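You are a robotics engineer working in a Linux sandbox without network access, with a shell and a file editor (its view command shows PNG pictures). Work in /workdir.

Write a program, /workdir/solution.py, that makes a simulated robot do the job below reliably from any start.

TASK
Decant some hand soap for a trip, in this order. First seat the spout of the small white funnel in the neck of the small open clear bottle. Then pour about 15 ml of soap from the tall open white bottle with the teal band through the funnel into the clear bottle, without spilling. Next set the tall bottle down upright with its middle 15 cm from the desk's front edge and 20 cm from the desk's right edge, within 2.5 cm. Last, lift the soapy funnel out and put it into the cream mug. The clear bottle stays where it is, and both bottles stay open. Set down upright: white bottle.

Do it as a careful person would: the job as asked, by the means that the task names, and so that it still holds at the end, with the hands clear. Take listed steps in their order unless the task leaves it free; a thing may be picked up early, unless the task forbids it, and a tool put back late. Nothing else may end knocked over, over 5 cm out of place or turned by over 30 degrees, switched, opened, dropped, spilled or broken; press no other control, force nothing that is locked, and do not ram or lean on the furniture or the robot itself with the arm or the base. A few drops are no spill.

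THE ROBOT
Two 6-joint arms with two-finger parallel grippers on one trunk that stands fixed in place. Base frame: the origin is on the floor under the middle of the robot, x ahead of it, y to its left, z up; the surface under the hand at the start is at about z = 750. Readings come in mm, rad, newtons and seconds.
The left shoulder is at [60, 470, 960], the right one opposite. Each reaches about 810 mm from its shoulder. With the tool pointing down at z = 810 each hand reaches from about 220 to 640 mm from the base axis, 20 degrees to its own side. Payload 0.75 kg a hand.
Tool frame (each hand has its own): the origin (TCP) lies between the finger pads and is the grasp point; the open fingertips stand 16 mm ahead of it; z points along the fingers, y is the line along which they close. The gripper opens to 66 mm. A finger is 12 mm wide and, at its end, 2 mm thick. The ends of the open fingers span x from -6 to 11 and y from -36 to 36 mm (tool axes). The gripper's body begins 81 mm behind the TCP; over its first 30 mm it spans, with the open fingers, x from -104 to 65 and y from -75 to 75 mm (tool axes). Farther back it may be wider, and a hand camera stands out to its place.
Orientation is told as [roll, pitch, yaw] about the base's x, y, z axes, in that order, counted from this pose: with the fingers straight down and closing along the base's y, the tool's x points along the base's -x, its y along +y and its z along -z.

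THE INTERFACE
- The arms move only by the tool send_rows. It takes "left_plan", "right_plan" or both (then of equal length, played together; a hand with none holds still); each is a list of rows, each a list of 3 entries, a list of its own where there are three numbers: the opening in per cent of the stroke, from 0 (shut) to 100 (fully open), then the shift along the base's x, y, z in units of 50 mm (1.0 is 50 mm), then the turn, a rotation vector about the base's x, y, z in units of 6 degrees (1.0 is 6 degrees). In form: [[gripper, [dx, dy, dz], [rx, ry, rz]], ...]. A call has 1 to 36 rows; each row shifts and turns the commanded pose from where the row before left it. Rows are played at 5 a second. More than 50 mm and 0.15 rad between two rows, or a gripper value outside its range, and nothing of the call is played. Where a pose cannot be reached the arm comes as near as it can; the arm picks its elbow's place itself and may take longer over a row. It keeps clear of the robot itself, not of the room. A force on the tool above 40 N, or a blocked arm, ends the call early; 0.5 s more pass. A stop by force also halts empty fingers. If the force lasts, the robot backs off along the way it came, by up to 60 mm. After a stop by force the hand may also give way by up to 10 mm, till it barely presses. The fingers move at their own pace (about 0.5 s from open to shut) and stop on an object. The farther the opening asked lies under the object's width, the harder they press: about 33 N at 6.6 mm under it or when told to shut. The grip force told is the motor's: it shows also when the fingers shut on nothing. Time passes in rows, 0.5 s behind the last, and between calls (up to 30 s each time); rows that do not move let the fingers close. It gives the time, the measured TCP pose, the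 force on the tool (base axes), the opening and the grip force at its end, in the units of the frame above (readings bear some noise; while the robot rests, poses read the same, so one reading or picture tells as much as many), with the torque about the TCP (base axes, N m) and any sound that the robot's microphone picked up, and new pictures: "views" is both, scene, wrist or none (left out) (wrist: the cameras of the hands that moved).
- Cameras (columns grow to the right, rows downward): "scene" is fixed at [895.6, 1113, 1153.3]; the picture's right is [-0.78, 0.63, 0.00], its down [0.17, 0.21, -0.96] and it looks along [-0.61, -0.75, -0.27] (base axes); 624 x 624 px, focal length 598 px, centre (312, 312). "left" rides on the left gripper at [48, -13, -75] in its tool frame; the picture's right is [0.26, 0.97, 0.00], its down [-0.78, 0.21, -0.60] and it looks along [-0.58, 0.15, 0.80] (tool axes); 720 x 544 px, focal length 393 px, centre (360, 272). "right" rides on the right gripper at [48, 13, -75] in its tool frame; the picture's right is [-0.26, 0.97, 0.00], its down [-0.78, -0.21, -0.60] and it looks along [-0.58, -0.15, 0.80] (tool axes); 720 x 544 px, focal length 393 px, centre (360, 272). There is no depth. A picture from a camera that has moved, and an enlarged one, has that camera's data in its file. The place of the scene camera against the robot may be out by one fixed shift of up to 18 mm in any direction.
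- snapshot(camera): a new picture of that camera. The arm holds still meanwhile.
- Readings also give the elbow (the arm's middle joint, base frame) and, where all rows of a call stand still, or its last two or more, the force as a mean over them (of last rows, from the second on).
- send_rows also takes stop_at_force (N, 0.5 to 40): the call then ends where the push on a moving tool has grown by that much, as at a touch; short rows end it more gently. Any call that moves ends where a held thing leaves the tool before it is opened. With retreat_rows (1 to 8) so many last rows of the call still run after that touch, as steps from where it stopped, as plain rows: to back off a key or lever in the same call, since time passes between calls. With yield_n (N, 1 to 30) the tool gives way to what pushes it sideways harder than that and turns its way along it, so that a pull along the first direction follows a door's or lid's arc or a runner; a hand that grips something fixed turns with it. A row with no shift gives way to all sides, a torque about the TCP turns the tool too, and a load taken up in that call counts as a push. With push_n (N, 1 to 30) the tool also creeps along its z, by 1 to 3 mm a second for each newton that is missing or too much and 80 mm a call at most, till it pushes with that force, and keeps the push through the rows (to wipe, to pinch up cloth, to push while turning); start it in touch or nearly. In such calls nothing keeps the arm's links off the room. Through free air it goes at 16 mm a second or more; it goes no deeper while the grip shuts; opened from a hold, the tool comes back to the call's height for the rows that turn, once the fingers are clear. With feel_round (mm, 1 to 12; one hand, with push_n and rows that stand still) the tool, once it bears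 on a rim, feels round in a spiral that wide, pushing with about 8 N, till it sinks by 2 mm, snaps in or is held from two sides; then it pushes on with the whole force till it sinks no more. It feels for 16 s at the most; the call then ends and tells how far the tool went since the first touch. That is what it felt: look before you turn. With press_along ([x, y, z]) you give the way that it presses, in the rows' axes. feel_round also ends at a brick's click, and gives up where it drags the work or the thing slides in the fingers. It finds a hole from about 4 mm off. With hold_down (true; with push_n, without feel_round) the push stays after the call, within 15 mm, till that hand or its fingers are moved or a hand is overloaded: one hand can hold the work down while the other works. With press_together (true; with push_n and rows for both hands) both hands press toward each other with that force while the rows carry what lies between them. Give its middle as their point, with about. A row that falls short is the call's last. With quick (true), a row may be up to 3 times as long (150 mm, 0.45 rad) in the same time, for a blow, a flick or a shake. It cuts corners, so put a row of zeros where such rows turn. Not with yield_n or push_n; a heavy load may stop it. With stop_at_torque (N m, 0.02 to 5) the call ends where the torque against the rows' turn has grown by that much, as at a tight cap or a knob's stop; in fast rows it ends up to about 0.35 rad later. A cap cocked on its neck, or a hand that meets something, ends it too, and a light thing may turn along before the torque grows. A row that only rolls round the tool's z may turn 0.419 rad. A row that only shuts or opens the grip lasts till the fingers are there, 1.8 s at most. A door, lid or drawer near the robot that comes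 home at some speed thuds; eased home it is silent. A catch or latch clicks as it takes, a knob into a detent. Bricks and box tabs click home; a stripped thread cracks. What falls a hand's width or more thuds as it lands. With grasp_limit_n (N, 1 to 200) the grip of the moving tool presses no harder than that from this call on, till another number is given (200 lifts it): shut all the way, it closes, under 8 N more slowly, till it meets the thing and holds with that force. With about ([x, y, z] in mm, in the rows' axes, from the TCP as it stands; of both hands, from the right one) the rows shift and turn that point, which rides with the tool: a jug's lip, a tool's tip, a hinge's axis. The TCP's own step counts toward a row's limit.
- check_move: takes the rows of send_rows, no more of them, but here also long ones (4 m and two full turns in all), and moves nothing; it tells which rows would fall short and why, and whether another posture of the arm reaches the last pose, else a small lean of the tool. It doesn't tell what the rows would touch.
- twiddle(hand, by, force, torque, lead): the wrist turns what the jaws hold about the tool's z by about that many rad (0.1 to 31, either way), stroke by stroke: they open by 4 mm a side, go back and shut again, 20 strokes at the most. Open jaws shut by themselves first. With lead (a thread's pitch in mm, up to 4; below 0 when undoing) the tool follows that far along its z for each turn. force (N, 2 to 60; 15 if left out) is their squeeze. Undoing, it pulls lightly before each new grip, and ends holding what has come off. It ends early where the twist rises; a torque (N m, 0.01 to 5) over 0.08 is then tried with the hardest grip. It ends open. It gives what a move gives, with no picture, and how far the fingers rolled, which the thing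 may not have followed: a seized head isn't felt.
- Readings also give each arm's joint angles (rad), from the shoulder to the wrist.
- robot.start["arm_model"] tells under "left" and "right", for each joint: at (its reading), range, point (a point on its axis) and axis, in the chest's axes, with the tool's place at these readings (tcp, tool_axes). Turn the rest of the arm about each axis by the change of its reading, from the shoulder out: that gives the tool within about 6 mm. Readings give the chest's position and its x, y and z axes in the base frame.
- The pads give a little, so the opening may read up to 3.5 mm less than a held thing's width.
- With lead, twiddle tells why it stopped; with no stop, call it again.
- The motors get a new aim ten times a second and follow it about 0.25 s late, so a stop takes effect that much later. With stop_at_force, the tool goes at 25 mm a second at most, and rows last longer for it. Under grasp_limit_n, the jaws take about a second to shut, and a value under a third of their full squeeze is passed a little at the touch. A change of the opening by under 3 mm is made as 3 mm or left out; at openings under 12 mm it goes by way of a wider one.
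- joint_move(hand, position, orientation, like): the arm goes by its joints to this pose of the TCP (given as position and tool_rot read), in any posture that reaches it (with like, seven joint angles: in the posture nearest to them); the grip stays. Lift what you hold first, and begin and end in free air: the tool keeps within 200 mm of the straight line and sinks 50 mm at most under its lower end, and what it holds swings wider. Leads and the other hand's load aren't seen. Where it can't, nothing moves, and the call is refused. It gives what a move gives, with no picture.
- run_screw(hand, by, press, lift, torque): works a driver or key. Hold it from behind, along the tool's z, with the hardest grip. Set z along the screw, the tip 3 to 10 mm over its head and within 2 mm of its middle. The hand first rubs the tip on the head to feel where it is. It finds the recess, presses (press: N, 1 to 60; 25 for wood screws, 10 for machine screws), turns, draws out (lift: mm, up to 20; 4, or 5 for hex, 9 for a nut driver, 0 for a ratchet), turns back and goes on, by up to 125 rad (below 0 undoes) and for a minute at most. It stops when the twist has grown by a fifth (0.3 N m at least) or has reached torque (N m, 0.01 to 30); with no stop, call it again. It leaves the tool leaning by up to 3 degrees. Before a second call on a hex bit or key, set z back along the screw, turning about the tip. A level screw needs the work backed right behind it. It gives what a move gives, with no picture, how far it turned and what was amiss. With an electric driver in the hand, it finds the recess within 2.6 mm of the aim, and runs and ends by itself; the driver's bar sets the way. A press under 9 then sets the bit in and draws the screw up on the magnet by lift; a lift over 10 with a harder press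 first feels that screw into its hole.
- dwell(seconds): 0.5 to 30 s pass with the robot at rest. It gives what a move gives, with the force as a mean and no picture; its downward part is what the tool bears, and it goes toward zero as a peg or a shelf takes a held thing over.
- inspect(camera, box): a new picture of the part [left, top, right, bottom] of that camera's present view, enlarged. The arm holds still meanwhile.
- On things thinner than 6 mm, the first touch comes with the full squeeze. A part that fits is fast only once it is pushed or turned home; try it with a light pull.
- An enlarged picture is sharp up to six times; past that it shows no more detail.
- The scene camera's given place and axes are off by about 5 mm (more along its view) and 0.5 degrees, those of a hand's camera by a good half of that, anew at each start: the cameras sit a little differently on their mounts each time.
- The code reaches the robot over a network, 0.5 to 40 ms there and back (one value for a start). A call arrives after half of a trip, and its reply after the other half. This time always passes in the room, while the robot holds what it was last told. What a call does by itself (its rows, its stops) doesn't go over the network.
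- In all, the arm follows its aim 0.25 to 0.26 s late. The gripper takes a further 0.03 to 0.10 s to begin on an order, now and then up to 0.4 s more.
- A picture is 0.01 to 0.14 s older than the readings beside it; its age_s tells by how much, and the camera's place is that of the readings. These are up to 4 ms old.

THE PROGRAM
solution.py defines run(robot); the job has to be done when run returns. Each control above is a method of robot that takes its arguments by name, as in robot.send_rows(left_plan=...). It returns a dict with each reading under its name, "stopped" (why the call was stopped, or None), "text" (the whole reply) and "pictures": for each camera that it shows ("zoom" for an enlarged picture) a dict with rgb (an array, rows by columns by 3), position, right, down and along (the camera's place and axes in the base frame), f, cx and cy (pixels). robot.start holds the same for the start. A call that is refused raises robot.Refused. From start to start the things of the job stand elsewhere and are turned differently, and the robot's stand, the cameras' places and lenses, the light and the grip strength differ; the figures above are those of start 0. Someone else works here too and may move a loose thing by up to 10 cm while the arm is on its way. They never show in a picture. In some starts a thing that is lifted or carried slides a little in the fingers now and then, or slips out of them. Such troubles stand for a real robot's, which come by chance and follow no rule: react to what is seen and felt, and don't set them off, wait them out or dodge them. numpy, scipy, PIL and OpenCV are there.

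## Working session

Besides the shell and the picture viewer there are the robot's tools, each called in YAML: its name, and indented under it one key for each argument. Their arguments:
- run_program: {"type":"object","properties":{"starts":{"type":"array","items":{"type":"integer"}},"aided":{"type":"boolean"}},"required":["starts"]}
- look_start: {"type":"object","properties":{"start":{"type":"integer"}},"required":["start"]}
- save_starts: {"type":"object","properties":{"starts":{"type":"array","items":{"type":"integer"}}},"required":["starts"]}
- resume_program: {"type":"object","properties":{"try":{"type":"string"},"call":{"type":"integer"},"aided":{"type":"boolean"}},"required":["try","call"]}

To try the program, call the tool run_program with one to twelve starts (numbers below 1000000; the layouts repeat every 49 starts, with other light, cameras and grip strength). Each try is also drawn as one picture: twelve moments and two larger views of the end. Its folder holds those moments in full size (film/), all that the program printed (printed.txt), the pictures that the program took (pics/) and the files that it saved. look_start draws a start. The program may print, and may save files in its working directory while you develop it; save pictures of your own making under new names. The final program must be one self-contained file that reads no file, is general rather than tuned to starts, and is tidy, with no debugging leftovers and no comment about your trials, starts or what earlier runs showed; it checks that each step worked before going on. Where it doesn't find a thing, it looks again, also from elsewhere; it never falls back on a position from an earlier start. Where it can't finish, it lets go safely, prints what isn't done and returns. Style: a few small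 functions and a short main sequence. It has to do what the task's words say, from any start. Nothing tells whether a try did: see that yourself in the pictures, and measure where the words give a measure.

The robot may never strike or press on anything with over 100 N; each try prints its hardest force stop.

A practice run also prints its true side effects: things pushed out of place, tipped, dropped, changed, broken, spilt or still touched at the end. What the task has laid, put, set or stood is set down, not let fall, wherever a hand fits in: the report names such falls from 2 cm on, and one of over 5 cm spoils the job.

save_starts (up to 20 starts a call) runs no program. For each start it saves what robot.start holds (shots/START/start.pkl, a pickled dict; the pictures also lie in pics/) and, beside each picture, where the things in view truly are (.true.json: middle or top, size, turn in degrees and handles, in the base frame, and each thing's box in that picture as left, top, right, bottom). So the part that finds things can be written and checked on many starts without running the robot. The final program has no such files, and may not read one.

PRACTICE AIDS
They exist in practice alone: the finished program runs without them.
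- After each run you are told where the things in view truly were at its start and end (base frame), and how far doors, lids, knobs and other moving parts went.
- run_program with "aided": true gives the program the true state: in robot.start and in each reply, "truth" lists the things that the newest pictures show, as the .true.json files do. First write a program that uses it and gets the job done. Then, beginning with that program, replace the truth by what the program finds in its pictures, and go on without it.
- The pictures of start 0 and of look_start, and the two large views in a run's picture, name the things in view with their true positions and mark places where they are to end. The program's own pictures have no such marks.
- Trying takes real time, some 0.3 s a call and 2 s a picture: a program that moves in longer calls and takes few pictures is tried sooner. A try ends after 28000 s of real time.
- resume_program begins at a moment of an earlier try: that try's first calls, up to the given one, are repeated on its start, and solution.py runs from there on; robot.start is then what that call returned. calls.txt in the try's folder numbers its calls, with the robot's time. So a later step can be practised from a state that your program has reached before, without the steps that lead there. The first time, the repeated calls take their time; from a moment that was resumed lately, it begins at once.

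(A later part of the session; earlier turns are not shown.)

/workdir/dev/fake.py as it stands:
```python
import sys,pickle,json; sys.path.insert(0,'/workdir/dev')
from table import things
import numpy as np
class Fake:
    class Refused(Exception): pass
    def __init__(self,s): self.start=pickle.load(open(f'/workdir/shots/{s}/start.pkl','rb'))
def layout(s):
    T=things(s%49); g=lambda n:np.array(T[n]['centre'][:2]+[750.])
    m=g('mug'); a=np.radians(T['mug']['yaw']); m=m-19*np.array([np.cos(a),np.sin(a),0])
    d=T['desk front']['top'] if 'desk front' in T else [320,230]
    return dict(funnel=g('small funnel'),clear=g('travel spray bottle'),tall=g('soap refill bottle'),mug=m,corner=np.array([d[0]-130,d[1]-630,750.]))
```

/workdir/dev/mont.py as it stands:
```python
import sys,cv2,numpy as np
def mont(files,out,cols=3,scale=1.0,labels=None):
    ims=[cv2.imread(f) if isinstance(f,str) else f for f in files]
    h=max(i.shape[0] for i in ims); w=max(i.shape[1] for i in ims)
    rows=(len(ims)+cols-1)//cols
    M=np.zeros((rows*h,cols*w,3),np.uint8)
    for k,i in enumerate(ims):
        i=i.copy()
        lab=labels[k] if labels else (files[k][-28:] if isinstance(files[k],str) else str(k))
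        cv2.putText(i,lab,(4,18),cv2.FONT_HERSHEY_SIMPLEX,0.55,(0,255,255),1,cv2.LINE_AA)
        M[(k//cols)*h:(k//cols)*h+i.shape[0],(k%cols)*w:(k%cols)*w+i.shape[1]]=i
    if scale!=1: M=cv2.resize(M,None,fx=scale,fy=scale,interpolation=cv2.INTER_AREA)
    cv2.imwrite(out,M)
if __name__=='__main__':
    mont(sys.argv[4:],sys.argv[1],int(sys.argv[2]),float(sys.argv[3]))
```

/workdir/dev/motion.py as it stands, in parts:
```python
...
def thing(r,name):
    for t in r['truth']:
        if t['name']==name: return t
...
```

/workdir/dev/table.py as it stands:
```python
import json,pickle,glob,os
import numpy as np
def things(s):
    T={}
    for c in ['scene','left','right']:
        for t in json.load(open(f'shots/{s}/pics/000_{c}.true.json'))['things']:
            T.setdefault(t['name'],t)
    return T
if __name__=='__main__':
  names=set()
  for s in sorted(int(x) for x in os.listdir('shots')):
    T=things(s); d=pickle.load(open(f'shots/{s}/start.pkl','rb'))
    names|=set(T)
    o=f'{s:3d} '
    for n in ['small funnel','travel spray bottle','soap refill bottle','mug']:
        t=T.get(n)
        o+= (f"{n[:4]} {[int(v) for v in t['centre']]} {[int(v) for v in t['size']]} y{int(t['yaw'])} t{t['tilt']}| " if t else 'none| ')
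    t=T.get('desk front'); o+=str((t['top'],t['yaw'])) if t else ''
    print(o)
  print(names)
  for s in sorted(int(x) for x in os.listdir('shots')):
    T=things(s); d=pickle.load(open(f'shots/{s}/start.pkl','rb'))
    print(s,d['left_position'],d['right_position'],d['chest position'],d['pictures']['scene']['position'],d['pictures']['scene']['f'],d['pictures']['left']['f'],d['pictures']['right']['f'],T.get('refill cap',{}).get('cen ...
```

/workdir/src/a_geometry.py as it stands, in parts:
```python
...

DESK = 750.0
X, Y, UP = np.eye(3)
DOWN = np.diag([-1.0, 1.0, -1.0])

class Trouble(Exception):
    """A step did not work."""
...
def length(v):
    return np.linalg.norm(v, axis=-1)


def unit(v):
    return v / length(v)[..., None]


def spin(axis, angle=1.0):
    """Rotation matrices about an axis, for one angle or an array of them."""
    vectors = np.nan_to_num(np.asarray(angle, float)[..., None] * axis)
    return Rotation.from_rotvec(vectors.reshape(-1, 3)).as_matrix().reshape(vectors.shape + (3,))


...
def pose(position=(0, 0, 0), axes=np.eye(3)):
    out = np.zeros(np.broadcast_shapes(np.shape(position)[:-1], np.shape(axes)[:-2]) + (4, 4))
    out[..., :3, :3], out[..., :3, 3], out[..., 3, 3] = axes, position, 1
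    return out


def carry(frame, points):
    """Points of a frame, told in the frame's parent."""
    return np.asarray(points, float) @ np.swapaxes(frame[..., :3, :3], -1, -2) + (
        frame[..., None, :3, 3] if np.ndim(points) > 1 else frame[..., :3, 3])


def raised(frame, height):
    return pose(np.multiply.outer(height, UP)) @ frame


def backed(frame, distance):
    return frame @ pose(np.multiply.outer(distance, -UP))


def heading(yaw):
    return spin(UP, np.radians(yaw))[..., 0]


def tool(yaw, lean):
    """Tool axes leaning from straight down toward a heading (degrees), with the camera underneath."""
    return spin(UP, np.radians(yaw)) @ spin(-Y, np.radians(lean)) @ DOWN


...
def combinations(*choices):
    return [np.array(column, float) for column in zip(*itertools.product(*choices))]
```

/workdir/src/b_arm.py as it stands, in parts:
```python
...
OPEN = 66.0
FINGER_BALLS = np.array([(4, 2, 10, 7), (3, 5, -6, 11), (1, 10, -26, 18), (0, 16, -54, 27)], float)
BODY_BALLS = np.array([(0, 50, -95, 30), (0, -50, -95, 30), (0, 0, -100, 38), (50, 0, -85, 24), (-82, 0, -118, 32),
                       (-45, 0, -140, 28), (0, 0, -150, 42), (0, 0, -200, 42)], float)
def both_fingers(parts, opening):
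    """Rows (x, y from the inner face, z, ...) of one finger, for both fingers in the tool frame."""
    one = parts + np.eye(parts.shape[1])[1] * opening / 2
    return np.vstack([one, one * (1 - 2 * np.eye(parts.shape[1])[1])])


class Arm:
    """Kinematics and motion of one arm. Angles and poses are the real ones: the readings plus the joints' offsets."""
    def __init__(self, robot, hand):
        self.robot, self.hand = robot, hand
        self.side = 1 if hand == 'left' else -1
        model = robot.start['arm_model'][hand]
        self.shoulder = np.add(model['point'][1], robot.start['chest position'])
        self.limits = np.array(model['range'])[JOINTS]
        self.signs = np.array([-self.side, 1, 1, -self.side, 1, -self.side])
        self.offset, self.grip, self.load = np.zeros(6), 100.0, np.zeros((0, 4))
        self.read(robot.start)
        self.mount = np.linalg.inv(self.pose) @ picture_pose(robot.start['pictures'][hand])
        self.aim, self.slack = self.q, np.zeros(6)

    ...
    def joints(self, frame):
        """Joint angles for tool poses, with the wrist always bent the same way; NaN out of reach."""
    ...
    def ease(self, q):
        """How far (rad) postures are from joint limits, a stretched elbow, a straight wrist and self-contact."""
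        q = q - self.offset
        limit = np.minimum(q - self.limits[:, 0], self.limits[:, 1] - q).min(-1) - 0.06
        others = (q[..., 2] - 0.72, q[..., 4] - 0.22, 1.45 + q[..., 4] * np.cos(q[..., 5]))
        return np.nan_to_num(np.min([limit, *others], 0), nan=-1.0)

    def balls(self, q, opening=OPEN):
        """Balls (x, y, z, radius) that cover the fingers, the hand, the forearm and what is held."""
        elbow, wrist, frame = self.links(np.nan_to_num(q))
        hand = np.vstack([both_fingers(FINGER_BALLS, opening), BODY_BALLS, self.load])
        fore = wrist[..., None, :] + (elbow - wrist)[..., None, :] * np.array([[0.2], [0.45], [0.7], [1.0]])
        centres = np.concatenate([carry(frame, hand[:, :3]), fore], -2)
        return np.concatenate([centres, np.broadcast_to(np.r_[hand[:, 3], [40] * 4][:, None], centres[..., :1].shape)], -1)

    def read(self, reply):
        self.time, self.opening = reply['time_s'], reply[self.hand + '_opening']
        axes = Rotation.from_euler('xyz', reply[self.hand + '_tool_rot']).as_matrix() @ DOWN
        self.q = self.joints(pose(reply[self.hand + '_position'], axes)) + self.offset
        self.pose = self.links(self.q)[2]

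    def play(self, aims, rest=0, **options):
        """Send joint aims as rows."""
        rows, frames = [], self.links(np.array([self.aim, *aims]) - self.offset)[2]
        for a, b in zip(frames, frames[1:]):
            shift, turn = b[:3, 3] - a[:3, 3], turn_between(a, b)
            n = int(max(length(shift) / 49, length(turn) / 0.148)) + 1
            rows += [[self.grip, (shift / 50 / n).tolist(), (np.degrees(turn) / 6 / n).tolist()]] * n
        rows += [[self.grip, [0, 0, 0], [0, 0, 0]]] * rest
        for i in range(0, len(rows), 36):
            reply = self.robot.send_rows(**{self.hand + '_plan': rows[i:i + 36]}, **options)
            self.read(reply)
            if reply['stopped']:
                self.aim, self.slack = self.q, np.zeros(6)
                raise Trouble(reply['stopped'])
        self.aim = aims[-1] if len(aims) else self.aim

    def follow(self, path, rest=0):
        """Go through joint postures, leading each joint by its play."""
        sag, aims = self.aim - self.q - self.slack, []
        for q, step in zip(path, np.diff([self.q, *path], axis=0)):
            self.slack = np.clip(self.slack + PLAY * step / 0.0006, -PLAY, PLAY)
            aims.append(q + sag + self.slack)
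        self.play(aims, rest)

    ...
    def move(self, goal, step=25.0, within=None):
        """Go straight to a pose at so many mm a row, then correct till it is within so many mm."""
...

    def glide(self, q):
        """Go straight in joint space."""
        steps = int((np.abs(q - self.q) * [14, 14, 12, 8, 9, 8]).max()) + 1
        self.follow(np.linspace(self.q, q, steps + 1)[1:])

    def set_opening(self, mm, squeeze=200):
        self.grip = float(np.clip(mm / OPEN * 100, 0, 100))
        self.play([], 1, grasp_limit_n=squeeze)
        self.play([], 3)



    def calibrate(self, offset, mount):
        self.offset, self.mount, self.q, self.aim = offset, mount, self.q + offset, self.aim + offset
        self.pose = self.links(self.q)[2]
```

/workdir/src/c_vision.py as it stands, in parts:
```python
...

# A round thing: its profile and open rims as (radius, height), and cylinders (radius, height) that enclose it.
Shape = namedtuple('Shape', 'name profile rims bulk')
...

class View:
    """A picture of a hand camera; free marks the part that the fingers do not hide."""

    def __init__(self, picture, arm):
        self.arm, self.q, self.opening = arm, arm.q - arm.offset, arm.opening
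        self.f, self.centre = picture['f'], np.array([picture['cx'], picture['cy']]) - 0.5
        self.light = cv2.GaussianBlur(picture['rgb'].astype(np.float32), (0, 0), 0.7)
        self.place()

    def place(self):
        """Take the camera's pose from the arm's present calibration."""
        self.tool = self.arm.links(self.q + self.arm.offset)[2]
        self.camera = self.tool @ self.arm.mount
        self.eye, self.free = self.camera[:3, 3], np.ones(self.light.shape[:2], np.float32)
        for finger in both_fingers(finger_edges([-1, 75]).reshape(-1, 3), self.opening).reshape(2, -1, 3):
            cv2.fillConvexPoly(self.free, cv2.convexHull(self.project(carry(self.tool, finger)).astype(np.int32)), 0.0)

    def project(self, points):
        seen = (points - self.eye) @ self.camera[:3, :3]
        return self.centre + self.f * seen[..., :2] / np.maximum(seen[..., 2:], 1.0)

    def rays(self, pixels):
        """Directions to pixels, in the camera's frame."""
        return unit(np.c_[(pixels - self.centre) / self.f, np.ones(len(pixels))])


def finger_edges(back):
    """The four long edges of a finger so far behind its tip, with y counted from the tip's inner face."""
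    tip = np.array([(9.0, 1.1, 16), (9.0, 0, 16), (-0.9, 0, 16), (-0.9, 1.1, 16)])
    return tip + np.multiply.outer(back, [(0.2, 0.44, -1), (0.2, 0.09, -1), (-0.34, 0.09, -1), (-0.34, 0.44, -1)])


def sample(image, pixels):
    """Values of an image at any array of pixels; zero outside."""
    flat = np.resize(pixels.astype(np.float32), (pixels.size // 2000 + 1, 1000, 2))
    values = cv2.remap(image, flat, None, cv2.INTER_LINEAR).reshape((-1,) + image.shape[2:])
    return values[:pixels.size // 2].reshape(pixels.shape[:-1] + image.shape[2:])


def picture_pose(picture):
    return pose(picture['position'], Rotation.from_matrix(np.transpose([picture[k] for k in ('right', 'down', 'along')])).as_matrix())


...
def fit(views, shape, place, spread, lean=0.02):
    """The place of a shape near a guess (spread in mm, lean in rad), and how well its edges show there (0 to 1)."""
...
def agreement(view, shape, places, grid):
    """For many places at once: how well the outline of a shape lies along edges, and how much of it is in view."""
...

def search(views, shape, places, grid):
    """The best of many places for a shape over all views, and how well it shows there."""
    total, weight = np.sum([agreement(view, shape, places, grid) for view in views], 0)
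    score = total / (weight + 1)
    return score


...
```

```bash
cd /workdir; cat > dev/h3.py <<'E'
exec(open('/workdir/dev/h1.py').read().split("if __name__")[0])
rb=Fake(0); arms=[Arm(rb,'left'),Arm(rb,'right')]
SURVEY=[(330,70,1060,-5,-10),(380,120,1060,-100,0),(410,280,1070,-70,8),(330,270,1080,25,-18),(400,430,1080,-115,-10),(250,400,1090,-35,0)]
V=[]
for a in arms:
  for x,y,z,yaw,lean in SURVEY:
    a.q=a.joints(pose([x,y*a.side,z],tool(yaw*a.side,lean)))
    if a.side>0: print(a.q.round(2).tolist(),round(float(a.ease(a.q)),2))
    V.append(View(rb.start['pictures'][a.hand],a))
ys=np.arange(520,-521,-40)
print('    ',*[f'{y//10:3d}' for y in ys])
for x in range(660,130,-40):
    P=np.c_[0*ys+x,ys,0*ys+750.]
    n=sum((sample(v.free,v.project(P))*sample(v.free,v.project(P+80*UP))>.9)*(length(P-v.eye)<600) for v in V)
    print(f'{x:4d}',*[f'{k:3d}' for k in n])
E
python3 dev/h3.py
```

```text
[0.92, 0.59, 0.71, 0.14, 1.95, 0.88] -0.01
[0.83, 0.43, 0.97, -0.0, 1.74, -0.92] 0.25
[0.45, 0.06, 1.47, 0.1, 1.51, -0.77] 0.63
[0.49, 0.03, 1.5, 0.26, 1.8, 0.96] 0.34
[0.22, -0.09, 1.62, -0.17, 1.57, -1.8] 0.57
[0.35, -0.51, 1.95, -0.0, 1.7, -0.26] 0.44
      52  48  44  40  36  32  28  24  20  16  12   8   4   0  -4  -8 -12 -16 -20 -24 -28 -32 -36 -40 -44 -48 -52
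 660   0   1   2   2   3   4   4   3   1   1   3   4   5   6   5   4   3   1   1   3   4   4   3   2   2   1   0
 620   1   1   3   3   4   4   4   2   1   2   3   4   5   6   5   4   3   2   1   2   4   4   4   3   3   1   1
 580   1   2   3   3   4   4   5   5   3   3   3   5   5   6   5   5   3   3   2   5   5   4   4   3   3   2   1
 540   1   2   3   3   4   4   3   5   4   5   4   4   5   5   5   4   4   5   4   5   3   4   4   3   3   2   1
 500   1   2   3   3   3   4   3   6   5   6   6   6   6   5   6   6   6   6   5   6   4   4   3   3   3   2   1
 460   2   2   3   3   3   3   5   5   5   6   7   8   7   6   7   8   7   6   5   5   5   3   3   3   3   2   2
 420   2   3   4   4   4   3   4   5   5   6   8   7   7   6   7   7   8   5   5   5   4   3   4   4   4   3   2
 380   1   3   3   4   4   4   5   6   5   7   7   5   5   4   5   5   7   7   5   6   5   4   4   4   3   3   2
 340   2   2   3   3   4   4   5   5   5   6   7   6   5   4   5   6   7   6   5   5   5   4   4   3   3   2   2
 300   2   2   2   3   4   4   5   4   4   6   6   6   4   4   4   6   6   6   4   4   5   4   4   3   2   2   2
 260   2   2   3   2   2   4   4   5   4   4   5   5   3   0   3   5   5   4   4   5   4   4   2   2   3   2   2
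 220   2   2   2   2   2   2   4   5   3   3   5   4   1   0   1   4   5   3   3   4   4   2   2   2   2   2   2
 180   2   2   2   1   1   1   2   3   3   2   3   1   1   0   1   1   3   2   3   3   2   1   1   1   1   2   2
 140   1   1   1   1   1   1   0   0   2   1   2   1   1   0   1   1   2   1   2   0   0   1   1   1   1   2   1
```

```bash
cd /workdir; python3 - <<'E'
s=open('/workdir/src/c_vision.py').read()
s=s.replace('''        for finger in both_fingers(finger_edges([-1, 75]).reshape(-1, 3), self.opening).reshape(2, -1, 3):
            cv2.fillConvexPoly(self.free, cv2.convexHull(self.project(carry(self.tool, finger)).astype(np.int32)), 0.0)
''','''        for finger in both_fingers(finger_edges([-1, 75]).reshape(-1, 3), self.opening).reshape(2, -1, 3):
            self.hide(carry(self.tool, finger))

    def hide(self, points):
        """Mark what lies behind a convex body as hidden."""
        if np.min((points - self.eye) @ self.camera[:3, 2]) > 2:
            cv2.fillConvexPoly(self.free, cv2.convexHull(self.project(points).astype(np.int32)), 0.0)
''')
s=s.replace('''def search(views, shape, places, grid):
    """The best of many places for a shape over all views, and how well it shows there."""
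    total, weight = np.sum([agreement(view, shape, places, grid) for view in views], 0)
    score = total / (weight + 1)
    return score
''','''def search(views, shape, places, grid=4):
    """The best of many places for a shape over all views, and how well it shows there."""
    total, weight = sum(agreement(view, shape, places, grid) for view in views)
    score = total / (weight + 0.3 * np.sqrt(len(views)))
    return places[np.argmax(score)], score.max()


def desk_corner(views):
    """The front right corner of the desk: where two edges meet at which its bright top ends."""
    grid = np.stack(np.broadcast_arrays(np.arange(40, 460, 2.0)[:, None], np.arange(-600, -150, 2.0), DESK), -1)
    steps, weight = np.zeros((2,) + grid.shape[:2]), 0.3
    for view in views:
        past_stand = grid[..., 0] + (view.eye[0] - grid[..., 0]) * (STAND_TOP - DESK) / (view.eye[2] - DESK) > STAND_FRONT
        free = cv2.erode(sample(view.free, view.project(grid)) * past_stand, np.ones((5, 5)))
        light = gaussian_filter(np.log(sample(view.light.min(-1), view.project(grid)) + 10), 1)
        steps, weight = steps + free * np.tanh(6 * np.array(np.gradient(light))), weight + free
    front, right = (uniform_filter1d(step / weight, 70, axis=axis, origin=-35) for step, axis in zip(steps, (1, 0)))
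    both = np.minimum(front, right) + 0.2 * (front + right)
    return grid.reshape(-1, 3)[np.argmax(both)], both.max()
''')
s=s.replace('''def picture_pose(picture):''','''def skin(shape, place):
    """Points all round a shape."""
    return carry(place, np.vstack([(r + 1) * heading(np.arange(0, 360, 15)) + z * UP for r, z in shape.profile]))


def picture_pose(picture):''')
open('/workdir/src/c_vision.py','w').write(s)
s=open('/workdir/src/a_geometry.py').read()
s=s.replace("DESK = 750.0\n","DESK = 750.0\nSTAND_FRONT, STAND_TOP = 165.0, 833.0  # the plate that the arms stand on\n")
open('/workdir/src/a_geometry.py','w').write(s)
s=open('/workdir/src/b_arm.py').read()
s=s.replace("self.offset, self.grip, self.load = np.zeros(6), 100.0, np.zeros((0, 4))","self.offset, self.grip = np.zeros(6), 100.0\n        self.holds, self.held = None, None  # the shape in the fingers and its pose in the tool frame")
s=s.replace('''    def balls(self, q, opening=OPEN):''','''    def balls(self, q):''')
s=s.replace('''        hand = np.vstack([both_fingers(FINGER_BALLS, opening), BODY_BALLS, self.load])
''','''        hand = np.vstack([both_fingers(FINGER_BALLS, self.opening), BODY_BALLS])
        if self.holds:
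            hand = np.vstack([hand, *(np.r_[carry(self.held, z * UP), r] for r, z in self.holds.balls)])
''')
open('/workdir/src/b_arm.py','w').write(s)
s=open('/workdir/src/c_vision.py').read()
a=s.index('# A round thing'); b=s.index('class View')
s=s[:a]+'''# A round thing, all as (radius, height): its profile, its open rims, and cylinders and balls that cover it.
Shape = namedtuple('Shape', 'name profile rims bulk balls')
FUNNEL = Shape('funnel', ((5, 0), (5, 24), (25.5, 53), (25.5, 58)), ((25.5, 58), (24.5, 58)), ((26, 58),), ((6, 6), (26, 52)))
CLEAR = Shape('clear bottle', ((12.5, 1), (13.8, 3), (13.8, 57), (8.3, 67), (8.3, 78)), ((8.8, 78), (8.1, 78)), ((15, 78),), ())
TALL = Shape('tall bottle', ((33, 0), (35, 3), (35, 132), (13.5, 163), (13.5, 180)), ((13.5, 180), (12.5, 180)),
             ((35, 150), (14, 180)), ((40, 28), (38, 62), (38, 95), (37, 125), (15, 170)))
MUG = Shape('mug', ((36, 0), (39, 4), (39, 95)), ((39, 95), (35, 95)), ((39, 95), (78, 88)), ())


'''+s[b:]
open('/workdir/src/c_vision.py','w').write(s)
E
cat > src/d_room.py <<'E'

# ---------------------------------------------------------------- the room

# Tool poses (x, y, z, yaw, lean) of the left arm that overlook the desk; the right arm mirrors them. It waits in the last.
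SURVEY = [(300, 90, 1050, -35, -12), (380, 120, 1060, -110, 0), (410, 280, 1070, -70, 8), (330, 270, 1080, 25, -18),
          (400, 430, 1080, -115, -10), (250, 400, 1090, -35, 0)]
LYING = np.radians(69)  # the tilt of the funnel when it lies on its side


class Room:
    """The arms and the known places of the things; plans ways between them and looks at them."""

    def __init__(self, robot):
        self.robot, self.places, self.corner = robot, {}, None
        self.left, self.right = self.arms = Arm(robot, 'left'), Arm(robot, 'right')

    def other(self, arm):
        return self.right if arm is self.left else self.left

    def holder(self, shape):
        return next((arm for arm in self.arms if arm.holds is shape), None)

    def clearance(self, arm, balls, skip=()):
        """Least gap between balls and the desk, the stand, the things, the other arm and the desk's crowded back."""
        centres, (x, _, z, radius) = balls[..., :3], np.moveaxis(balls, -1, 0)
        back = self.places[CLEAR][0, 3] if CLEAR in self.places else -np.inf
        gaps = [z - DESK, np.maximum(x - STAND_FRONT, z - STAND_TOP), np.maximum(back + 70 - x, z - DESK - 105),
                np.maximum(back + 150 - x, z - DESK - 210)]
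        for shape, place in self.places.items():
            if shape not in skip:
                local = carry(np.linalg.inv(place), centres)
                gaps += [np.hypot(np.maximum(length(local[..., :2]) - r, 0), np.maximum(np.abs(local[..., 2] - h / 2) - h / 2, 0))
                         for r, h in shape.bulk]
        if self.other(arm) not in skip:
            gaps += [length(centres - ball[:3]) - ball[3] - 10 for ball in self.other(arm).balls(self.other(arm).q)]
        return (np.min(gaps, 0) - radius).min(-1)

    def margin(self, arm, paths, skip=()):
        """How much room paths of tool poses (..., steps, 4, 4) leave, to things and to the arm's limits."""
        q = arm.joints(paths)
        room = np.minimum(self.clearance(arm, arm.balls(q), skip), 20 + 100 * arm.ease(q)).min(-1)
        return np.where(np.all(np.abs(np.diff(q, axis=-2)) < 0.8, (-1, -2)), room, -99)

    def travel(self, arm, goal, skip=()):
        """Go to a tool pose by the shortest way that leaves room, raising or turning the whole arm if need be."""
        end = arm.joints(goal)
        if arm.ease(end) < -0.15:
            raise Trouble(f'the {arm.hand} arm does not reach')
        lifts = (0, 0.12, 0.3, 0.6)
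        first, second, swing = combinations(lifts, lifts, (0, -0.4))
        vias = [q + np.outer(swing, np.eye(6)[0]) - np.outer(lift, np.eye(6)[1]) for q, lift in ((arm.q, first), (end, second))]
        ways = np.stack(np.broadcast_arrays(arm.q, *vias, end), 1)
        q = np.linspace(ways[:, :-1], ways[:, 1:], 14, axis=2)
        gaps, spans = self.clearance(arm, arm.balls(q), skip), length(np.diff(ways, axis=1)[..., :3])
        best = np.argmin(np.sum(spans * (1 + np.mean(np.maximum(35 - gaps, 0) ** 2, -1) / 10), 1))
        if gaps[best].min() < min(gaps[best, 0, 0], gaps[best, -1, -1], 10) - 5:
            raise Trouble(f'the {arm.hand} arm has no free way')
        arm.glide(ways[best])

    def park(self, arm, shift=0, post=SURVEY[-1]):
        x, y, z, yaw, lean = post
        self.travel(arm, pose([x + shift, y * arm.side, z], tool((yaw + shift / 2) * arm.side, lean)))

    def viewpoint(self, arm, target, distance, elevation, cost=lambda yaw: 0):
        """Take a camera to where it has a free sight of a point."""
        yaw, rise, span = combinations(range(-180, 180, 10), elevation + np.array([-5, 0, 6, 14]), distance * np.array([1, 1.2, 1.45]))
        axes = tool(yaw, 71 - rise)
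        sight = axes @ arm.mount[:3, :3] @ unit(np.array([0, -0.31, 1]))
        frames = pose(target - span[:, None] * sight - axes @ arm.mount[:3, 3], axes)
        line = target - sight[:, None] * np.arange(50, distance, 15)[:, None]
        free = self.clearance(arm, np.concatenate([line, np.zeros_like(line[..., :1])], -1), [CLEAR, FUNNEL])
        room = np.minimum(self.margin(arm, frames[:, None]), free + 5)
        best = np.argmax(np.minimum(room, 30) - 0.5 * np.abs(rise - elevation) - 25 * span / distance - cost(yaw))
        if room[best] < 8:
            raise Trouble(f'the {arm.hand} camera has no place to look from')
        self.travel(arm, frames[best])

    def look(self, arm, points=None):
        """A new picture of a hand camera, enlarged round some points if given."""
        if points is None:
            return View(self.robot.snapshot(camera=arm.hand)['pictures'][arm.hand], arm)
        whole = View(self.robot.start['pictures'][arm.hand], arm)
        pixels, size = whole.project(points), np.array(whole.free.shape[::-1])
        box = np.r_[np.clip(pixels.min(0) - 25, 0, size - 100), np.clip(pixels.max(0) + 25, 100, size)]
        return View(self.robot.inspect(camera=arm.hand, box=box.astype(int).tolist())['pictures']['zoom'], arm)

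    def see(self, view, shape, spread, lean=0.01):
        """Correct the place of a thing from a view."""
        place, score = fit([view], shape, self.places[shape], spread, lean)
        note('see', shape.name, place, score)
        if score < 0.2:
            raise Trouble(f'the {shape.name} is not where it was')
        self.places[shape] = place
        return place


def resting_places(shape):
    """Batches of poses in which a thing may be on the desk, the usual ones first."""
    x, y = combinations(range(180, 660, 4), range(-380, 540, 4))
    yield pose(np.c_[x, y, np.full_like(x, DESK)])
    if shape is FUNNEL:
        x, y, yaw = combinations(range(180, 660, 6), range(-380, 540, 6), range(0, 360, 15))
        lying = pose(np.c_[x, y, np.full_like(x, DESK + 24)], spin(UP, np.radians(yaw)) @ spin(Y, LYING)) @ pose(-54 * UP)
        yield np.concatenate([lying, pose(lying[::24, :3, 3] * [1, 1, 0] + (DESK + 58) * UP, DOWN)])


def survey(room, shapes):
    """Look over the desk for some things, from further places till all are found. The first time, calibrate the arms."""
    views, missing = [], list(shapes)
    arms = [arm for arm in room.arms if not arm.holds]
    for shift in (0, 40, -35):
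        for arm in arms[::-1]:
            room.park(arm)
        for arm, post in itertools.product(arms, SURVEY):
            room.park(arm, shift, post)
            views.append(room.look(arm))
        if room.corner is None:
            note('calibration', calibrate(arms, views), *[np.degrees(arm.offset) for arm in arms])
            room.corner, score = desk_corner(views)
            note('corner', room.corner, score)
        for shape in list(missing):
            room.places.pop(shape, None)
            for view, (known, place) in itertools.product(views, room.places.items()):
                view.hide(skin(known, place)) if known in (TALL, MUG) else None
            for places in resting_places(shape):
                place, score = search(views, shape, places)
                note('search', shape.name, place, score)
                if score > 0.2:
                    room.places[shape] = place
                    missing.remove(shape)
                    break
        if not missing:
            return
    raise Trouble('cannot find the ' + ' and the '.join(shape.name for shape in missing))
E
python3 - <<'E'
s=open('/workdir/src/b_arm.py').read()
a=s.index("    def glide"); b=s.index("    def set_opening")
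s=s[:a]+'''    def glide(self, way):
        """Go through a few joint postures, straight in joint space."""
        self.follow(np.vstack([np.linspace(a, b, int((np.abs(b - a) * [14, 14, 12, 8, 9, 8]).max()) + 2)[1:]
                               for a, b in zip(way, way[1:])]))

'''+s[b:]
open('/workdir/src/b_arm.py','w').write(s)
E
cat > dev/debug.py <<'E'
import pickle,time as _time
np.set_printoptions(precision=1,suppress=True,linewidth=200)
LOG=[]; TRUTH={}; CALLS=[0]
def note(*a):
    def f(v):
        if isinstance(v,np.ndarray) and v.shape==(4,4): return f'{v[:3,3]} ax{(100*v[:2,2])}' + (' z%.2f'%v[2,2] if v[2,2]<.9 else '')
        return f'{v:.2f}' if isinstance(v,(float,np.floating)) else str(v)
    NOTES.write(f'{CALLS[0]:3d} '+' '.join(map(f,a))+'\n'); NOTES.flush()
NOTES=open('notes.txt','w')
NAMES={'small funnel':'funnel','travel spray bottle':'clear','soap refill bottle':'tall','mug':'mug'}
class Spy:
    def __init__(self,robot): self.r=robot; self.start=robot.start; self.Refused=robot.Refused; self.last=None
    def __getattr__(self,n):
        def call(**k):
            r=getattr(self.r,n)(**k); CALLS[0]+=1
            if r.get('stopped'): note('STOPPED',r['stopped'])
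            if 'left_position' in r: self.reply=r
            for t in r.get('truth') or []:
                if t['name'] in NAMES:
                    v=(t['centre'],t.get('tilt'))
                    if TRUTH.get(t['name'])!=v: note('      true',NAMES[t['name']],*v)
                    TRUTH[t['name']]=v
            return r
        return call
_View=View
class View(_View):
    def __init__(self,picture,arm):
        super().__init__(picture,arm)
        if picture is not arm.robot.start['pictures'][arm.hand]:
            LOG.append(dict(call=CALLS[0],hand=arm.hand,q=self.q,opening=self.opening,offset=arm.offset,mount=arm.mount,holds=arm.holds and arm.holds.name,held=arm.held,pic=dict(picture,rgb=cv2.imencode('.png',picture['rgb'])[1])))
_run=run
def run(robot):
    try: _run(Spy(robot))
    finally: pickle.dump(LOG,open('log.pkl','wb'))
E
cat > dev/e13.py <<'E'
def run(robot):
    room=Room(robot); survey(room,[TALL,MUG,FUNNEL,CLEAR])
E
cat > dev/sim.py <<'E'
"""Kinematic stand-in for the robot, to check planning code offline."""
import os,glob,time; os.chdir('/workdir')
exec(''.join(open(f).read() for f in sorted(glob.glob('src/[a-e]_*.py'))))
from fake import *
np.set_printoptions(precision=1,suppress=True,linewidth=200)
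def note(*a): pass
class Kin(Fake):
    def __init__(self,s):
        super().__init__(s); self.state={k:v for k,v in self.start.items()}; self.rows=0
    def send_rows(self,left_plan=None,right_plan=None,**k):
        for h,plan in (('left',left_plan),('right',right_plan)):
            for g,d,r in plan or []:
                self.rows+=1
                self.state[h+'_position']=np.add(self.state[h+'_position'],np.multiply(d,50))
                self.state[h+'_tool_rot']=(Rotation.from_rotvec(np.radians(np.multiply(r,6)))*Rotation.from_euler('xyz',self.state[h+'_tool_rot'])).as_euler('xyz')
                self.state[h+'_opening']=g*.66
        return dict(self.state,stopped=None)
    def snapshot(self,camera): return self.start
if __name__=='__main__':
    for s in range(0,49,4):
        room=Room(Kin(s)); t=time.time()
        for shift in (0,40,-35):
            for arm in room.arms[::-1]: room.park(arm)
            for arm,post in itertools.product(room.arms,SURVEY):
                try: room.park(arm,shift,post)
                except Trouble as e: print(s,shift,post,e)
        print(s,room.robot.rows,round(time.time()-t,1))
E
python3 dev/sim.py
```

```text
0 613 1.2
4 617 1.2
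8 617 1.1
12 615 1.2
16 614 0.9
20 614 0.9
24 617 0.8
28 614 1.0
32 615 0.9
36 612 1.0
40 614 0.9
44 613 0.9
48 614 0.8
```

```bash
cd /workdir; python3 - <<'E'
s=open('/workdir/src/b_arm.py').read()
s=s.replace("self.holds, self.held = None, None  # the shape in the fingers and its pose in the tool frame","self.holds, self.held, self.width = None, None, 0  # what is in the fingers, its pose in the tool frame, the grip's width")
s=s.replace("""            if reply['stopped']:
                self.aim, self.slack = self.q, np.zeros(6)
                raise Trouble(reply['stopped'])
""","""            slipped = self.holds and self.opening < self.width - 6
            if reply['stopped'] or slipped:
                self.aim, self.slack, self.holds = self.q, np.zeros(6), None if slipped else self.holds
                raise Trouble(reply['stopped'] or 'what was held slipped out')
""")
open('/workdir/src/b_arm.py','w').write(s)
s=open('/workdir/src/d_room.py').read()
s=s.replace("""        self.travel(arm, frames[best])
""","""        note('viewpoint', arm.hand, yaw[best], rise[best], span[best], room[best])
        self.travel(arm, frames[best])
        return yaw[best]
""")
s=s.replace('''        self.places[shape] = place
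        return place
''','''        self.places[shape] = place
        return place

    def see_held(self, arm):
        """Correct the pose of what an arm holds from its own camera."""
        place, score = fit([self.look(arm)], arm.holds, arm.pose @ arm.held, 3, 0.04)
        note('held', np.linalg.inv(arm.pose) @ place, score)
        if score > 0.2:
            arm.held = np.linalg.inv(arm.pose) @ place
''')
open('/workdir/src/d_room.py','w').write(s)
E
cat > src/e_steps.py <<'E'

# ---------------------------------------------------------------- handling

BAND, NECK = 55.5, 170.5  # the heights at which the funnel and the tall bottle are gripped
MOUTH, SEATED = 78.0, 52.0  # the clear bottle's height, and that of the spout's tip when the funnel sits in it
YAWS = np.arange(-180.0, 180, 10)


def grips(height, yaw, lean, ahead):
    """Tool poses in a thing's frame that put the middle of the fingers, so far ahead of the TCP, on its axis."""
    return pose(height * UP, tool(yaw, lean)) @ pose([-3.5, 0, -ahead])


def comings(frames):
    """For tool poses at a thing, the paths that come in along the fingers and leave upward."""
    return np.stack([backed(frames, 70), backed(frames, 35), frames, raised(frames, 40)], -3)


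def pick(room, arm, shape, grip, width, squeeze):
    """Steer the open hand to a grip on a thing, looking again at each stage, and close it."""
    room.travel(arm, backed(room.places[shape] @ grip, 70))
    for distance, spread in ((40, 8), (18, 4), (0, 3), (0, 2)):
        place = room.see(room.look(arm), shape, spread)
        arm.move(backed(place @ grip, distance), 10, within=3 if distance else 1.2)
    held = np.linalg.inv(arm.pose) @ place
    arm.set_opening(0, squeeze)
    note('shut', arm.opening, held)
    if abs(arm.opening - width) > 4:
        raise Trouble(f'the fingers missed the {shape.name}')
    arm.holds, arm.held, arm.width = shape, held, arm.opening
    del room.places[shape]
    room.see_held(arm)


def release(room, arm, away):
    """Let go of what an arm holds and go to a pose clear of it."""
    room.places[arm.holds], arm.holds = arm.pose @ arm.held, None
    arm.set_opening(arm.opening + 6)
    arm.set_opening(OPEN)
    arm.move(away, 10)


def pick_funnel(room, target, tilt, lean_wanted, ahead):
    """Take the funnel with the arm and the grip that leave most room, both here and over a target thing."""
    yaw, lean = np.meshgrid(YAWS, np.arange(10.0, 71, 5))
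    choices, options = grips(BAND, yaw, lean, ahead), []
    for arm in room.arms:
        skip = [FUNNEL, room.other(arm)]
        here = room.margin(arm, comings(room.places[FUNNEL] @ choices), skip + [CLEAR] * is_seated(room))
        there = room.margin(arm, comings(raised(room.places[target], SEATED) @ choices), skip + [target]).max(1)
        there = maximum_filter1d(there, tilt // 5 + 1, origin=tilt // 10, mode='nearest')
        space = np.minimum(np.minimum(here, there[:, None]), 25)
        worth = space + here / 10 - 0.3 * np.abs(lean - lean_wanted) + arm.side
        options.append((worth.max(), space.flat[worth.argmax()], worth.argmax(), arm.side, arm))
    _, space, best, _, arm = max(options)
    note('funnel grip', arm.hand, yaw.flat[best], lean.flat[best], space)
    if space < 3:
        raise Trouble('the funnel is out of reach')
    room.park(room.other(arm))
    pick(room, arm, FUNNEL, choices.reshape(-1, 4, 4)[best], 51, 12)
    return arm


def upright(arm, point, yaws):
    """Tool poses that hold the held thing upright with its foot on a point, for some turns about its axis."""
    return pose(point, spin(UP, np.radians(yaws))) @ np.linalg.inv(arm.held)


def is_seated(room):
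    miss = carry(np.linalg.inv(room.places[CLEAR]), room.places[FUNNEL][:3, 3]) - SEATED * UP
    return bool(length(miss[:2]) < 7 and abs(miss[2]) < 9 and room.places[FUNNEL][2, 2] > 0.97)


# ---------------------------------------------------------------- step 1: the funnel into the neck

def spout_and_mouth(room, arm, spread):
    """The other arm's view of the held funnel and the clear bottle, and their places in it."""
    guesses = {FUNNEL: arm.pose @ arm.held, CLEAR: room.places[CLEAR]}
    view = room.look(room.other(arm), np.vstack([skin(*item) for item in guesses.items()]))
    (funnel, a), (bottle, b) = (fit([view], shape, place, spread) for shape, place in guesses.items())
    note('pair', funnel, a, bottle, b)
    if min(a, b) < 0.2:
        raise Trouble('cannot see the spout over the neck')
    return view, funnel[:3, 3], carry(bottle, MOUTH * UP)


def sight_neck(room, arm):
    """Look from two sides; gives the neck's mouth as the second view has to see the spout's tip to be in it."""
    target = carry(room.places[CLEAR], MOUTH * UP)
    first = room.viewpoint(room.other(arm), target, 210, 35)
    view, tip, mouth = spout_and_mouth(room, arm, 5)
    side = unit(np.cross(UP, mouth - view.eye))
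    aside = (tip - mouth) @ side
    room.viewpoint(room.other(arm), target, 210, 35, lambda yaw: 60 * np.cos(np.radians(yaw - first)) ** 4)
    view, tip, mouth = spout_and_mouth(room, arm, 5)
    sight = unit(mouth - view.eye)
    note('depth fix', ((tip - mouth) @ side - aside) / (sight @ side))
    return mouth + sight * ((tip - mouth) @ side - aside) / (sight @ side)


def lower_spout(room, arm, mouth):
    """Lower the spout into the neck in small steps; where it lands on the rim, lift it and aim again."""
    expected, stalls = np.inf, 0
    for _ in range(60):
        miss = spout_and_mouth(room, arm, 3)[1] - mouth
        height, aside = miss[2], length(miss[:2])
        note('miss', miss, expected)
        if height < SEATED - MOUTH + 4:
            return
        stalls = stalls + 1 if -5 < height < 2 and height > expected + 1.5 else 0
        if stalls > 1 or (height < 2 and aside > 3 and height > -6):
            wanted = 10
        elif height > 5 or aside > 0.8 and height > 1.5:
            wanted = max(height - 5, 3)
        else:
            wanted = max(height - (3 if height > -6 else 8), SEATED - MOUTH + 2)
        arm.move(pose(np.r_[-miss[:2] * (height > -3), wanted - height]) @ arm.pose, 3)
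        expected = wanted
    raise Trouble('the spout does not go into the neck')


def seat_funnel(room):
    if not room.holder(FUNNEL):
        if is_seated(room):
            return
        arm = pick_funnel(room, CLEAR, 0, 30, 9)
        arm.move(raised(arm.pose, 40), 10)
    arm = room.holder(FUNNEL)
    frames = upright(arm, carry(room.places[CLEAR], SEATED * UP), YAWS)
    seat = frames[np.argmax(room.margin(arm, comings(frames), [CLEAR, room.other(arm)]))]
    room.travel(arm, raised(seat, 70))
    room.see_held(arm)
    arm.move(raised(seat, 44), 6, within=2)
    lower_spout(room, arm, sight_neck(room, arm))
    release(room, arm, backed(arm.pose, 60))
    view = room.look(room.other(arm), np.vstack([skin(shape, room.places[shape]) for shape in (FUNNEL, CLEAR)]))
    room.see(view, CLEAR, 3)
    room.see(view, FUNNEL, 4, 0.05)
    if not is_seated(room):
        raise Trouble('the funnel does not sit in the neck')
E
cat > dev/e13.py <<'E'
def run(robot):
    room=Room(robot); survey(room,[TALL,MUG,CLEAR,FUNNEL])
    try: seat_funnel(room)
    except Trouble as e: print(e); note('TROUBLE',e)
E
cat > dev/sim2.py <<'E'
exec(open('/workdir/dev/sim.py').read().split("if __name__")[0])
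OUT=[]
def note(*a):
    if a[0] in('viewpoint','funnel grip','plan'): OUT.append(' '.join(f'{v:.0f}' if isinstance(v,float) else str(v)[:4] for v in a))
Room.look=lambda self,arm,points=None: View(self.robot.start['pictures'][arm.hand],arm)
def fit(views,shape,place,spread,lean=0): return place,1.0
_so=Arm.set_opening
def so(self,mm,squeeze=200):
    _so(self,mm if mm else (51 if squeeze<20 else 27),squeeze)
Arm.set_opening=so
def setup(s):
    room=Room(Kin(s)); P=layout(s)
    for a in room.arms[::-1]: room.park(a)
    room.places={TALL:pose(P['tall']),MUG:pose(P['mug']),CLEAR:pose(P['clear']),FUNNEL:pose(P['funnel'])}; room.corner=P['corner']
    return room
if __name__=='__main__':
  for s in range(49):
    room=setup(s); OUT.clear(); t=time.time()
    try: seat_funnel(room)
    except Trouble as e: OUT.append('!! '+str(e))
    print(s,' | '.join(OUT))
E
python3 dev/sim2.py
```

```text
0 funn left 30 45 23 | view righ 100 35 252 27 | view righ 10 30 252 27
1 funn left 70 30 17 | view righ 90 35 252 33 | view righ 0 30 252 28
2 funn left 50 30 25 | view righ 100 30 210 30 | view righ 20 35 304 33
3 funn left 30 30 12 | view righ 90 35 252 33 | view righ 0 30 252 33
4 funn left -110 45 19 | view righ 100 35 210 34 | view righ 0 35 304 35
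5 funn left 20 30 25 | view righ 110 35 252 27 | view righ 30 35 304 33
6 funn left -120 35 24 | view righ 100 30 210 36 | view righ -10 30 252 27
7 funn left -140 30 23 | view righ 100 30 210 28 | view righ 0 30 252 26
8 funn righ 30 30 25 | view left -100 30 252 30 | view left -60 30 304 31
9 funn left 40 30 25 | view righ 20 35 252 25 | view righ 90 35 304 31
10 funn left 70 35 25 | view righ 100 30 210 30 | view righ 20 30 252 34
11 funn left -90 30 25 | view righ 100 35 210 27 | view righ 30 35 304 33
12 funn righ 50 20 25 | view left -60 30 210 16 | view left -20 30 304 15 | !! the left arm has no free way
13 funn left 40 30 25 | view righ 110 30 210 20 | view righ 10 30 252 9 | !! the right arm has no free way
14 funn left 50 30 25 | view righ 100 35 252 33 | view righ 20 35 304 34
15 funn left 40 30 25 | view righ 110 35 252 28 | view righ 20 30 252 35
16 funn left -90 45 25 | view righ 100 35 210 34 | view righ 10 30 252 27 | !! the right arm has no free way
17 funn righ 60 30 25 | view left -90 30 252 18 | view left -30 30 304 11 | !! the funnel does not sit in the neck
18 funn righ 0 30 25 | view left -90 30 210 17 | view left -30 30 252 13 | !! the funnel does not sit in the neck
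19 funn left -140 40 25 | view righ 110 35 210 29 | view righ 10 35 304 35
20 funn righ 120 30 25 | view left -100 35 252 31 | view left -30 30 304 28
21 funn righ 50 30 21 | view left -70 30 252 15 | view left -20 30 304 14
22 funn righ 150 30 25 | view left -90 35 252 29 | !! the left camera has no place to look from
23 funn righ 90 20 11 | !! the right arm does not reach
24 funn left -130 35 25 | view righ 100 30 210 30 | view righ 10 30 252 34
25 funn left 10 40 25 | view righ 90 35 210 24 | view righ 20 30 252 28
26 funn left -120 30 25 | view righ 100 35 252 27 | view righ 30 35 304 33
27 funn left -110 40 25 | view righ 100 35 252 33 | view righ 10 30 252 28
28 funn left 0 40 25 | view righ 100 35 210 32 | view righ 10 30 252 28
29 funn righ 130 30 25 | view left -100 30 252 20 | view left -40 30 304 15 | !! the funnel does not sit in the neck
30 funn left -80 35 24 | view righ 110 35 210 26 | view righ 10 35 304 35
31 funn left 20 35 25 | view righ 100 30 210 30 | view righ 10 35 304 35
32 funn left 30 65 25 | view righ 100 30 210 29 | view righ 0 30 304 33
33 funn left -160 30 25 | view righ 30 35 252 28 | view righ 110 35 252 27
34 funn left 70 30 22 | view righ 100 35 252 33 | view righ 10 35 252 26
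35 funn left -20 40 19 | view righ 100 35 210 33 | view righ 0 35 304 34
36 funn left -170 30 25 | view righ 100 35 252 29 | view righ 30 35 252 28
37 funn left -90 30 25 | view righ 90 35 252 26 | view righ 20 30 304 38
38 funn left -100 30 22 | view righ 90 35 252 30 | view righ 0 35 304 35
39 funn left -90 30 25 | view righ 100 35 252 32 | view righ 20 35 304 33
40 funn left 80 25 15 | view righ 100 35 252 32 | view righ 30 30 304 37
41 funn left 60 35 25 | view righ 20 30 252 34 | view righ 90 35 210 20
42 funn righ 100 30 22 | view left -100 30 252 20 | view left -30 30 304 13
43 funn righ 110 15 24 | view left -90 30 252 34 | view left -30 30 252 30
44 funn left 0 50 25 | view righ 100 35 252 34 | view righ 10 35 304 36
45 funn left 30 30 25 | view righ 100 30 210 29 | view righ 10 35 304 36
46 funn left -110 30 25 | view righ 110 30 210 24 | view righ 30 30 252 27
47 funn left 50 30 25 | view righ 100 35 252 33 | view righ 30 35 304 34
48 funn left 50 35 25 | view righ 100 30 210 28 | view righ 10 35 304 35
```

```bash
cd /workdir; python3 - <<'E'
s=open('/workdir/src/d_room.py').read()
a=s.index("        lifts = (0, 0.12"); b=s.index("        q = np.linspace(ways")
s=s[:a]+'''        rng = np.random.default_rng(0)
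        detours = (rng.normal(size=(160, 2, 6)) * [0.3, 0.25, 0.3, 0, 0, 0] + [0, -0.4, 0.15, 0, 0, 0]) * np.linspace(0, 1.3, 160)[:, None, None]
        vias = arm.q + rng.uniform([0, 0.7], [0.3, 1], (160, 2))[..., None] * (end - arm.q) + detours
        vias = vias[(arm.ease(vias).min(1) > 0) | (np.arange(160) == 0)]
        ways = np.stack(np.broadcast_arrays(arm.q, vias[:, 0], vias[:, 1], end), 1)
'''+s[b:]
s=s.replace("by the shortest way that leaves room, raising or turning the whole arm if need be.","by the shortest of many ways that leaves room.")
s=s.replace("""        yaw, rise, span = combinations(range(-180, 180, 10), elevation + np.array([-5, 0, 6, 14]), distance * np.array([1, 1.2, 1.45]))
        axes = tool(yaw, 71 - rise)
        sight = axes @ arm.mount[:3, :3] @ unit(np.array([0, -0.31, 1]))
""","""        yaw, rise, span, off = combinations(YAWS, elevation + np.array([-5, 0, 6, 14]), distance * np.array([1, 1.2, 1.45]), (19, 34))
        axes = tool(yaw, 90 - rise - off)
        sight = np.einsum('nij,nj->ni', axes @ arm.mount[:3, :3], spin(X, np.radians(36.5 - off))[..., 2])
""")
s=s.replace("span[best], room[best])","span[best], off[best], room[best])")
s=s.replace("LYING = ","YAWS = np.arange(-180.0, 180, 10)\nLYING = ")
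open('/workdir/src/d_room.py','w').write(s)
s=open('/workdir/src/e_steps.py').read()
s=s.replace("YAWS = np.arange(-180.0, 180, 10)\n","")
s=s.replace("raised(frames, 40)], -3)","raised(frames, 55)], -3)").replace("raised(seat, 70)","raised(seat, 60)").replace("+ arm.side\n","+ 5 * arm.side\n")
open('/workdir/src/e_steps.py','w').write(s)
E
sed -i 's/^def note(\*a): pass/def note(*a): pass\nPLAY=PLAY*0/' dev/sim.py; time python3 dev/sim2.py | sed 's/view //g;s/funn //'
```

```text
0 left 30 45 23 | righ 100 35 252 19 27 | righ 20 30 252 34 28
1 left 70 30 17 | righ -10 30 252 19 31 | righ 90 30 252 19 31
2 left 50 30 25 | righ 100 30 210 19 31 | righ 10 30 304 19 31
3 left 30 30 12 | righ -10 30 252 19 31 | righ 90 30 252 19 31
4 left -110 45 19 | righ 100 30 210 19 31 | righ 0 30 304 19 31
5 left 20 30 25 | righ 30 30 252 19 31 | righ 110 35 252 19 27
6 left -120 35 24 | righ 100 30 210 19 31 | righ -10 30 252 19 25
7 left -140 30 23 | righ 100 30 210 19 28 | righ 10 30 304 19 31
8 left 20 45 25 | righ 100 30 210 19 31 | righ 10 30 304 19 31
9 left 40 30 24 | righ 20 35 252 19 25 | righ 100 30 304 19 31
10 left 70 35 25 | righ 100 30 210 19 30 | righ 20 30 252 19 31
11 left -90 30 25 | righ 100 30 210 19 28 | righ 20 30 304 19 31
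12 left 0 65 25 | righ 110 35 210 19 27 | righ 20 30 304 19 28
13 left 40 30 25 | righ 100 30 210 19 30 | righ 30 35 252 19 25
14 left 50 30 25 | righ 100 30 210 19 26 | righ 30 30 304 19 29
15 left 40 30 24 | righ 0 30 252 19 31 | righ 110 35 252 19 27
16 left -90 45 25 | righ 100 30 210 19 31 | righ 10 30 304 19 31
17 left -10 50 25 | righ 100 30 210 19 31 | righ 10 30 304 19 31
18 left 0 50 25 | righ 30 30 252 19 31 | righ 100 41 210 19 22
19 left -140 40 25 | righ 100 30 210 19 31 | righ -10 30 252 19 26
20 left 10 20 21 | righ 10 30 252 19 31 | righ 100 35 252 19 27
21 righ 50 30 21 | left -70 30 252 19 31 | left -30 30 304 19 27
22 left 10 45 25 | righ 110 35 252 19 27 | righ 20 30 252 19 24
23 left -130 60 10 | righ 100 35 210 34 27 | righ 0 30 304 34 30
24 left -110 40 25 | righ 100 30 210 19 30 | righ 10 30 252 19 27
25 left 10 40 25 | righ 90 35 210 19 25 | righ 10 30 252 19 26
26 left -120 30 25 | righ 100 35 252 19 27 | righ 20 30 304 19 31
27 left -110 40 25 | righ 110 35 210 19 23 | righ 10 30 252 19 29
28 left 0 40 25 | righ 100 35 210 19 27 | righ 0 30 252 19 27
29 left -180 35 25 | righ 10 30 252 19 31 | righ 110 30 252 34 31
30 left -80 40 25 | righ 110 35 210 19 27 | righ 0 30 252 19 25
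31 left 20 35 25 | righ 100 30 210 19 31 | righ 10 30 304 19 31
32 left 30 65 25 | righ 100 35 210 34 27 | righ 10 30 304 34 31
33 left -160 30 25 | righ 110 35 252 19 27 | righ 30 35 252 19 25
34 left 70 30 22 | righ 0 30 252 19 31 | righ 100 30 252 19 31
35 left -20 40 19 | righ 100 30 210 19 31 | righ 0 30 304 19 31
36 left -170 30 25 | righ 20 30 252 19 31 | righ 110 35 252 19 27
37 left -90 30 25 | righ 90 35 252 19 27 | righ 10 30 304 19 31
38 left -100 30 22 | righ 0 30 252 19 31 | righ 100 30 252 19 31
39 left -90 30 25 | righ 100 30 210 19 27 | righ 20 30 304 19 31
40 left 80 25 15 | righ 100 30 252 19 31 | righ 10 30 304 19 31
41 left 60 40 25 | righ 90 35 210 19 21 | righ 10 30 252 19 27
42 left 80 30 15 | righ 0 30 252 19 31 | righ 110 35 252 19 27
43 left -100 50 23 | righ 110 35 210 19 27 | righ 10 30 304 19 31
44 left 0 50 25 | righ 100 30 252 19 31 | righ 10 30 304 19 31
45 left 30 30 25 | righ 100 30 210 19 29 | righ 10 30 304 19 31
46 left -110 30 25 | righ 110 30 210 19 24 | righ 30 30 252 19 28
47 left 50 30 25 | righ 100 30 252 19 30 | righ 30 35 252 19 25
48 left 50 35 25 | righ 100 30 210 19 29 | righ 0 30 252 19 24
real	1m12.602s
user	1m6.726s
sys	0m6.031s
```

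```bash
cd /workdir; cat > dev/mk.sh <<'E'
#!/bin/sh
cd /workdir; cat src/[a-e]_*.py $1 dev/debug.py > solution.py; python3 -m pyflakes solution.py 2>/dev/null; python3 -c "import solution"
E
chmod +x dev/mk.sh; dev/mk.sh dev/e13.py
```

```text
(no output)
```

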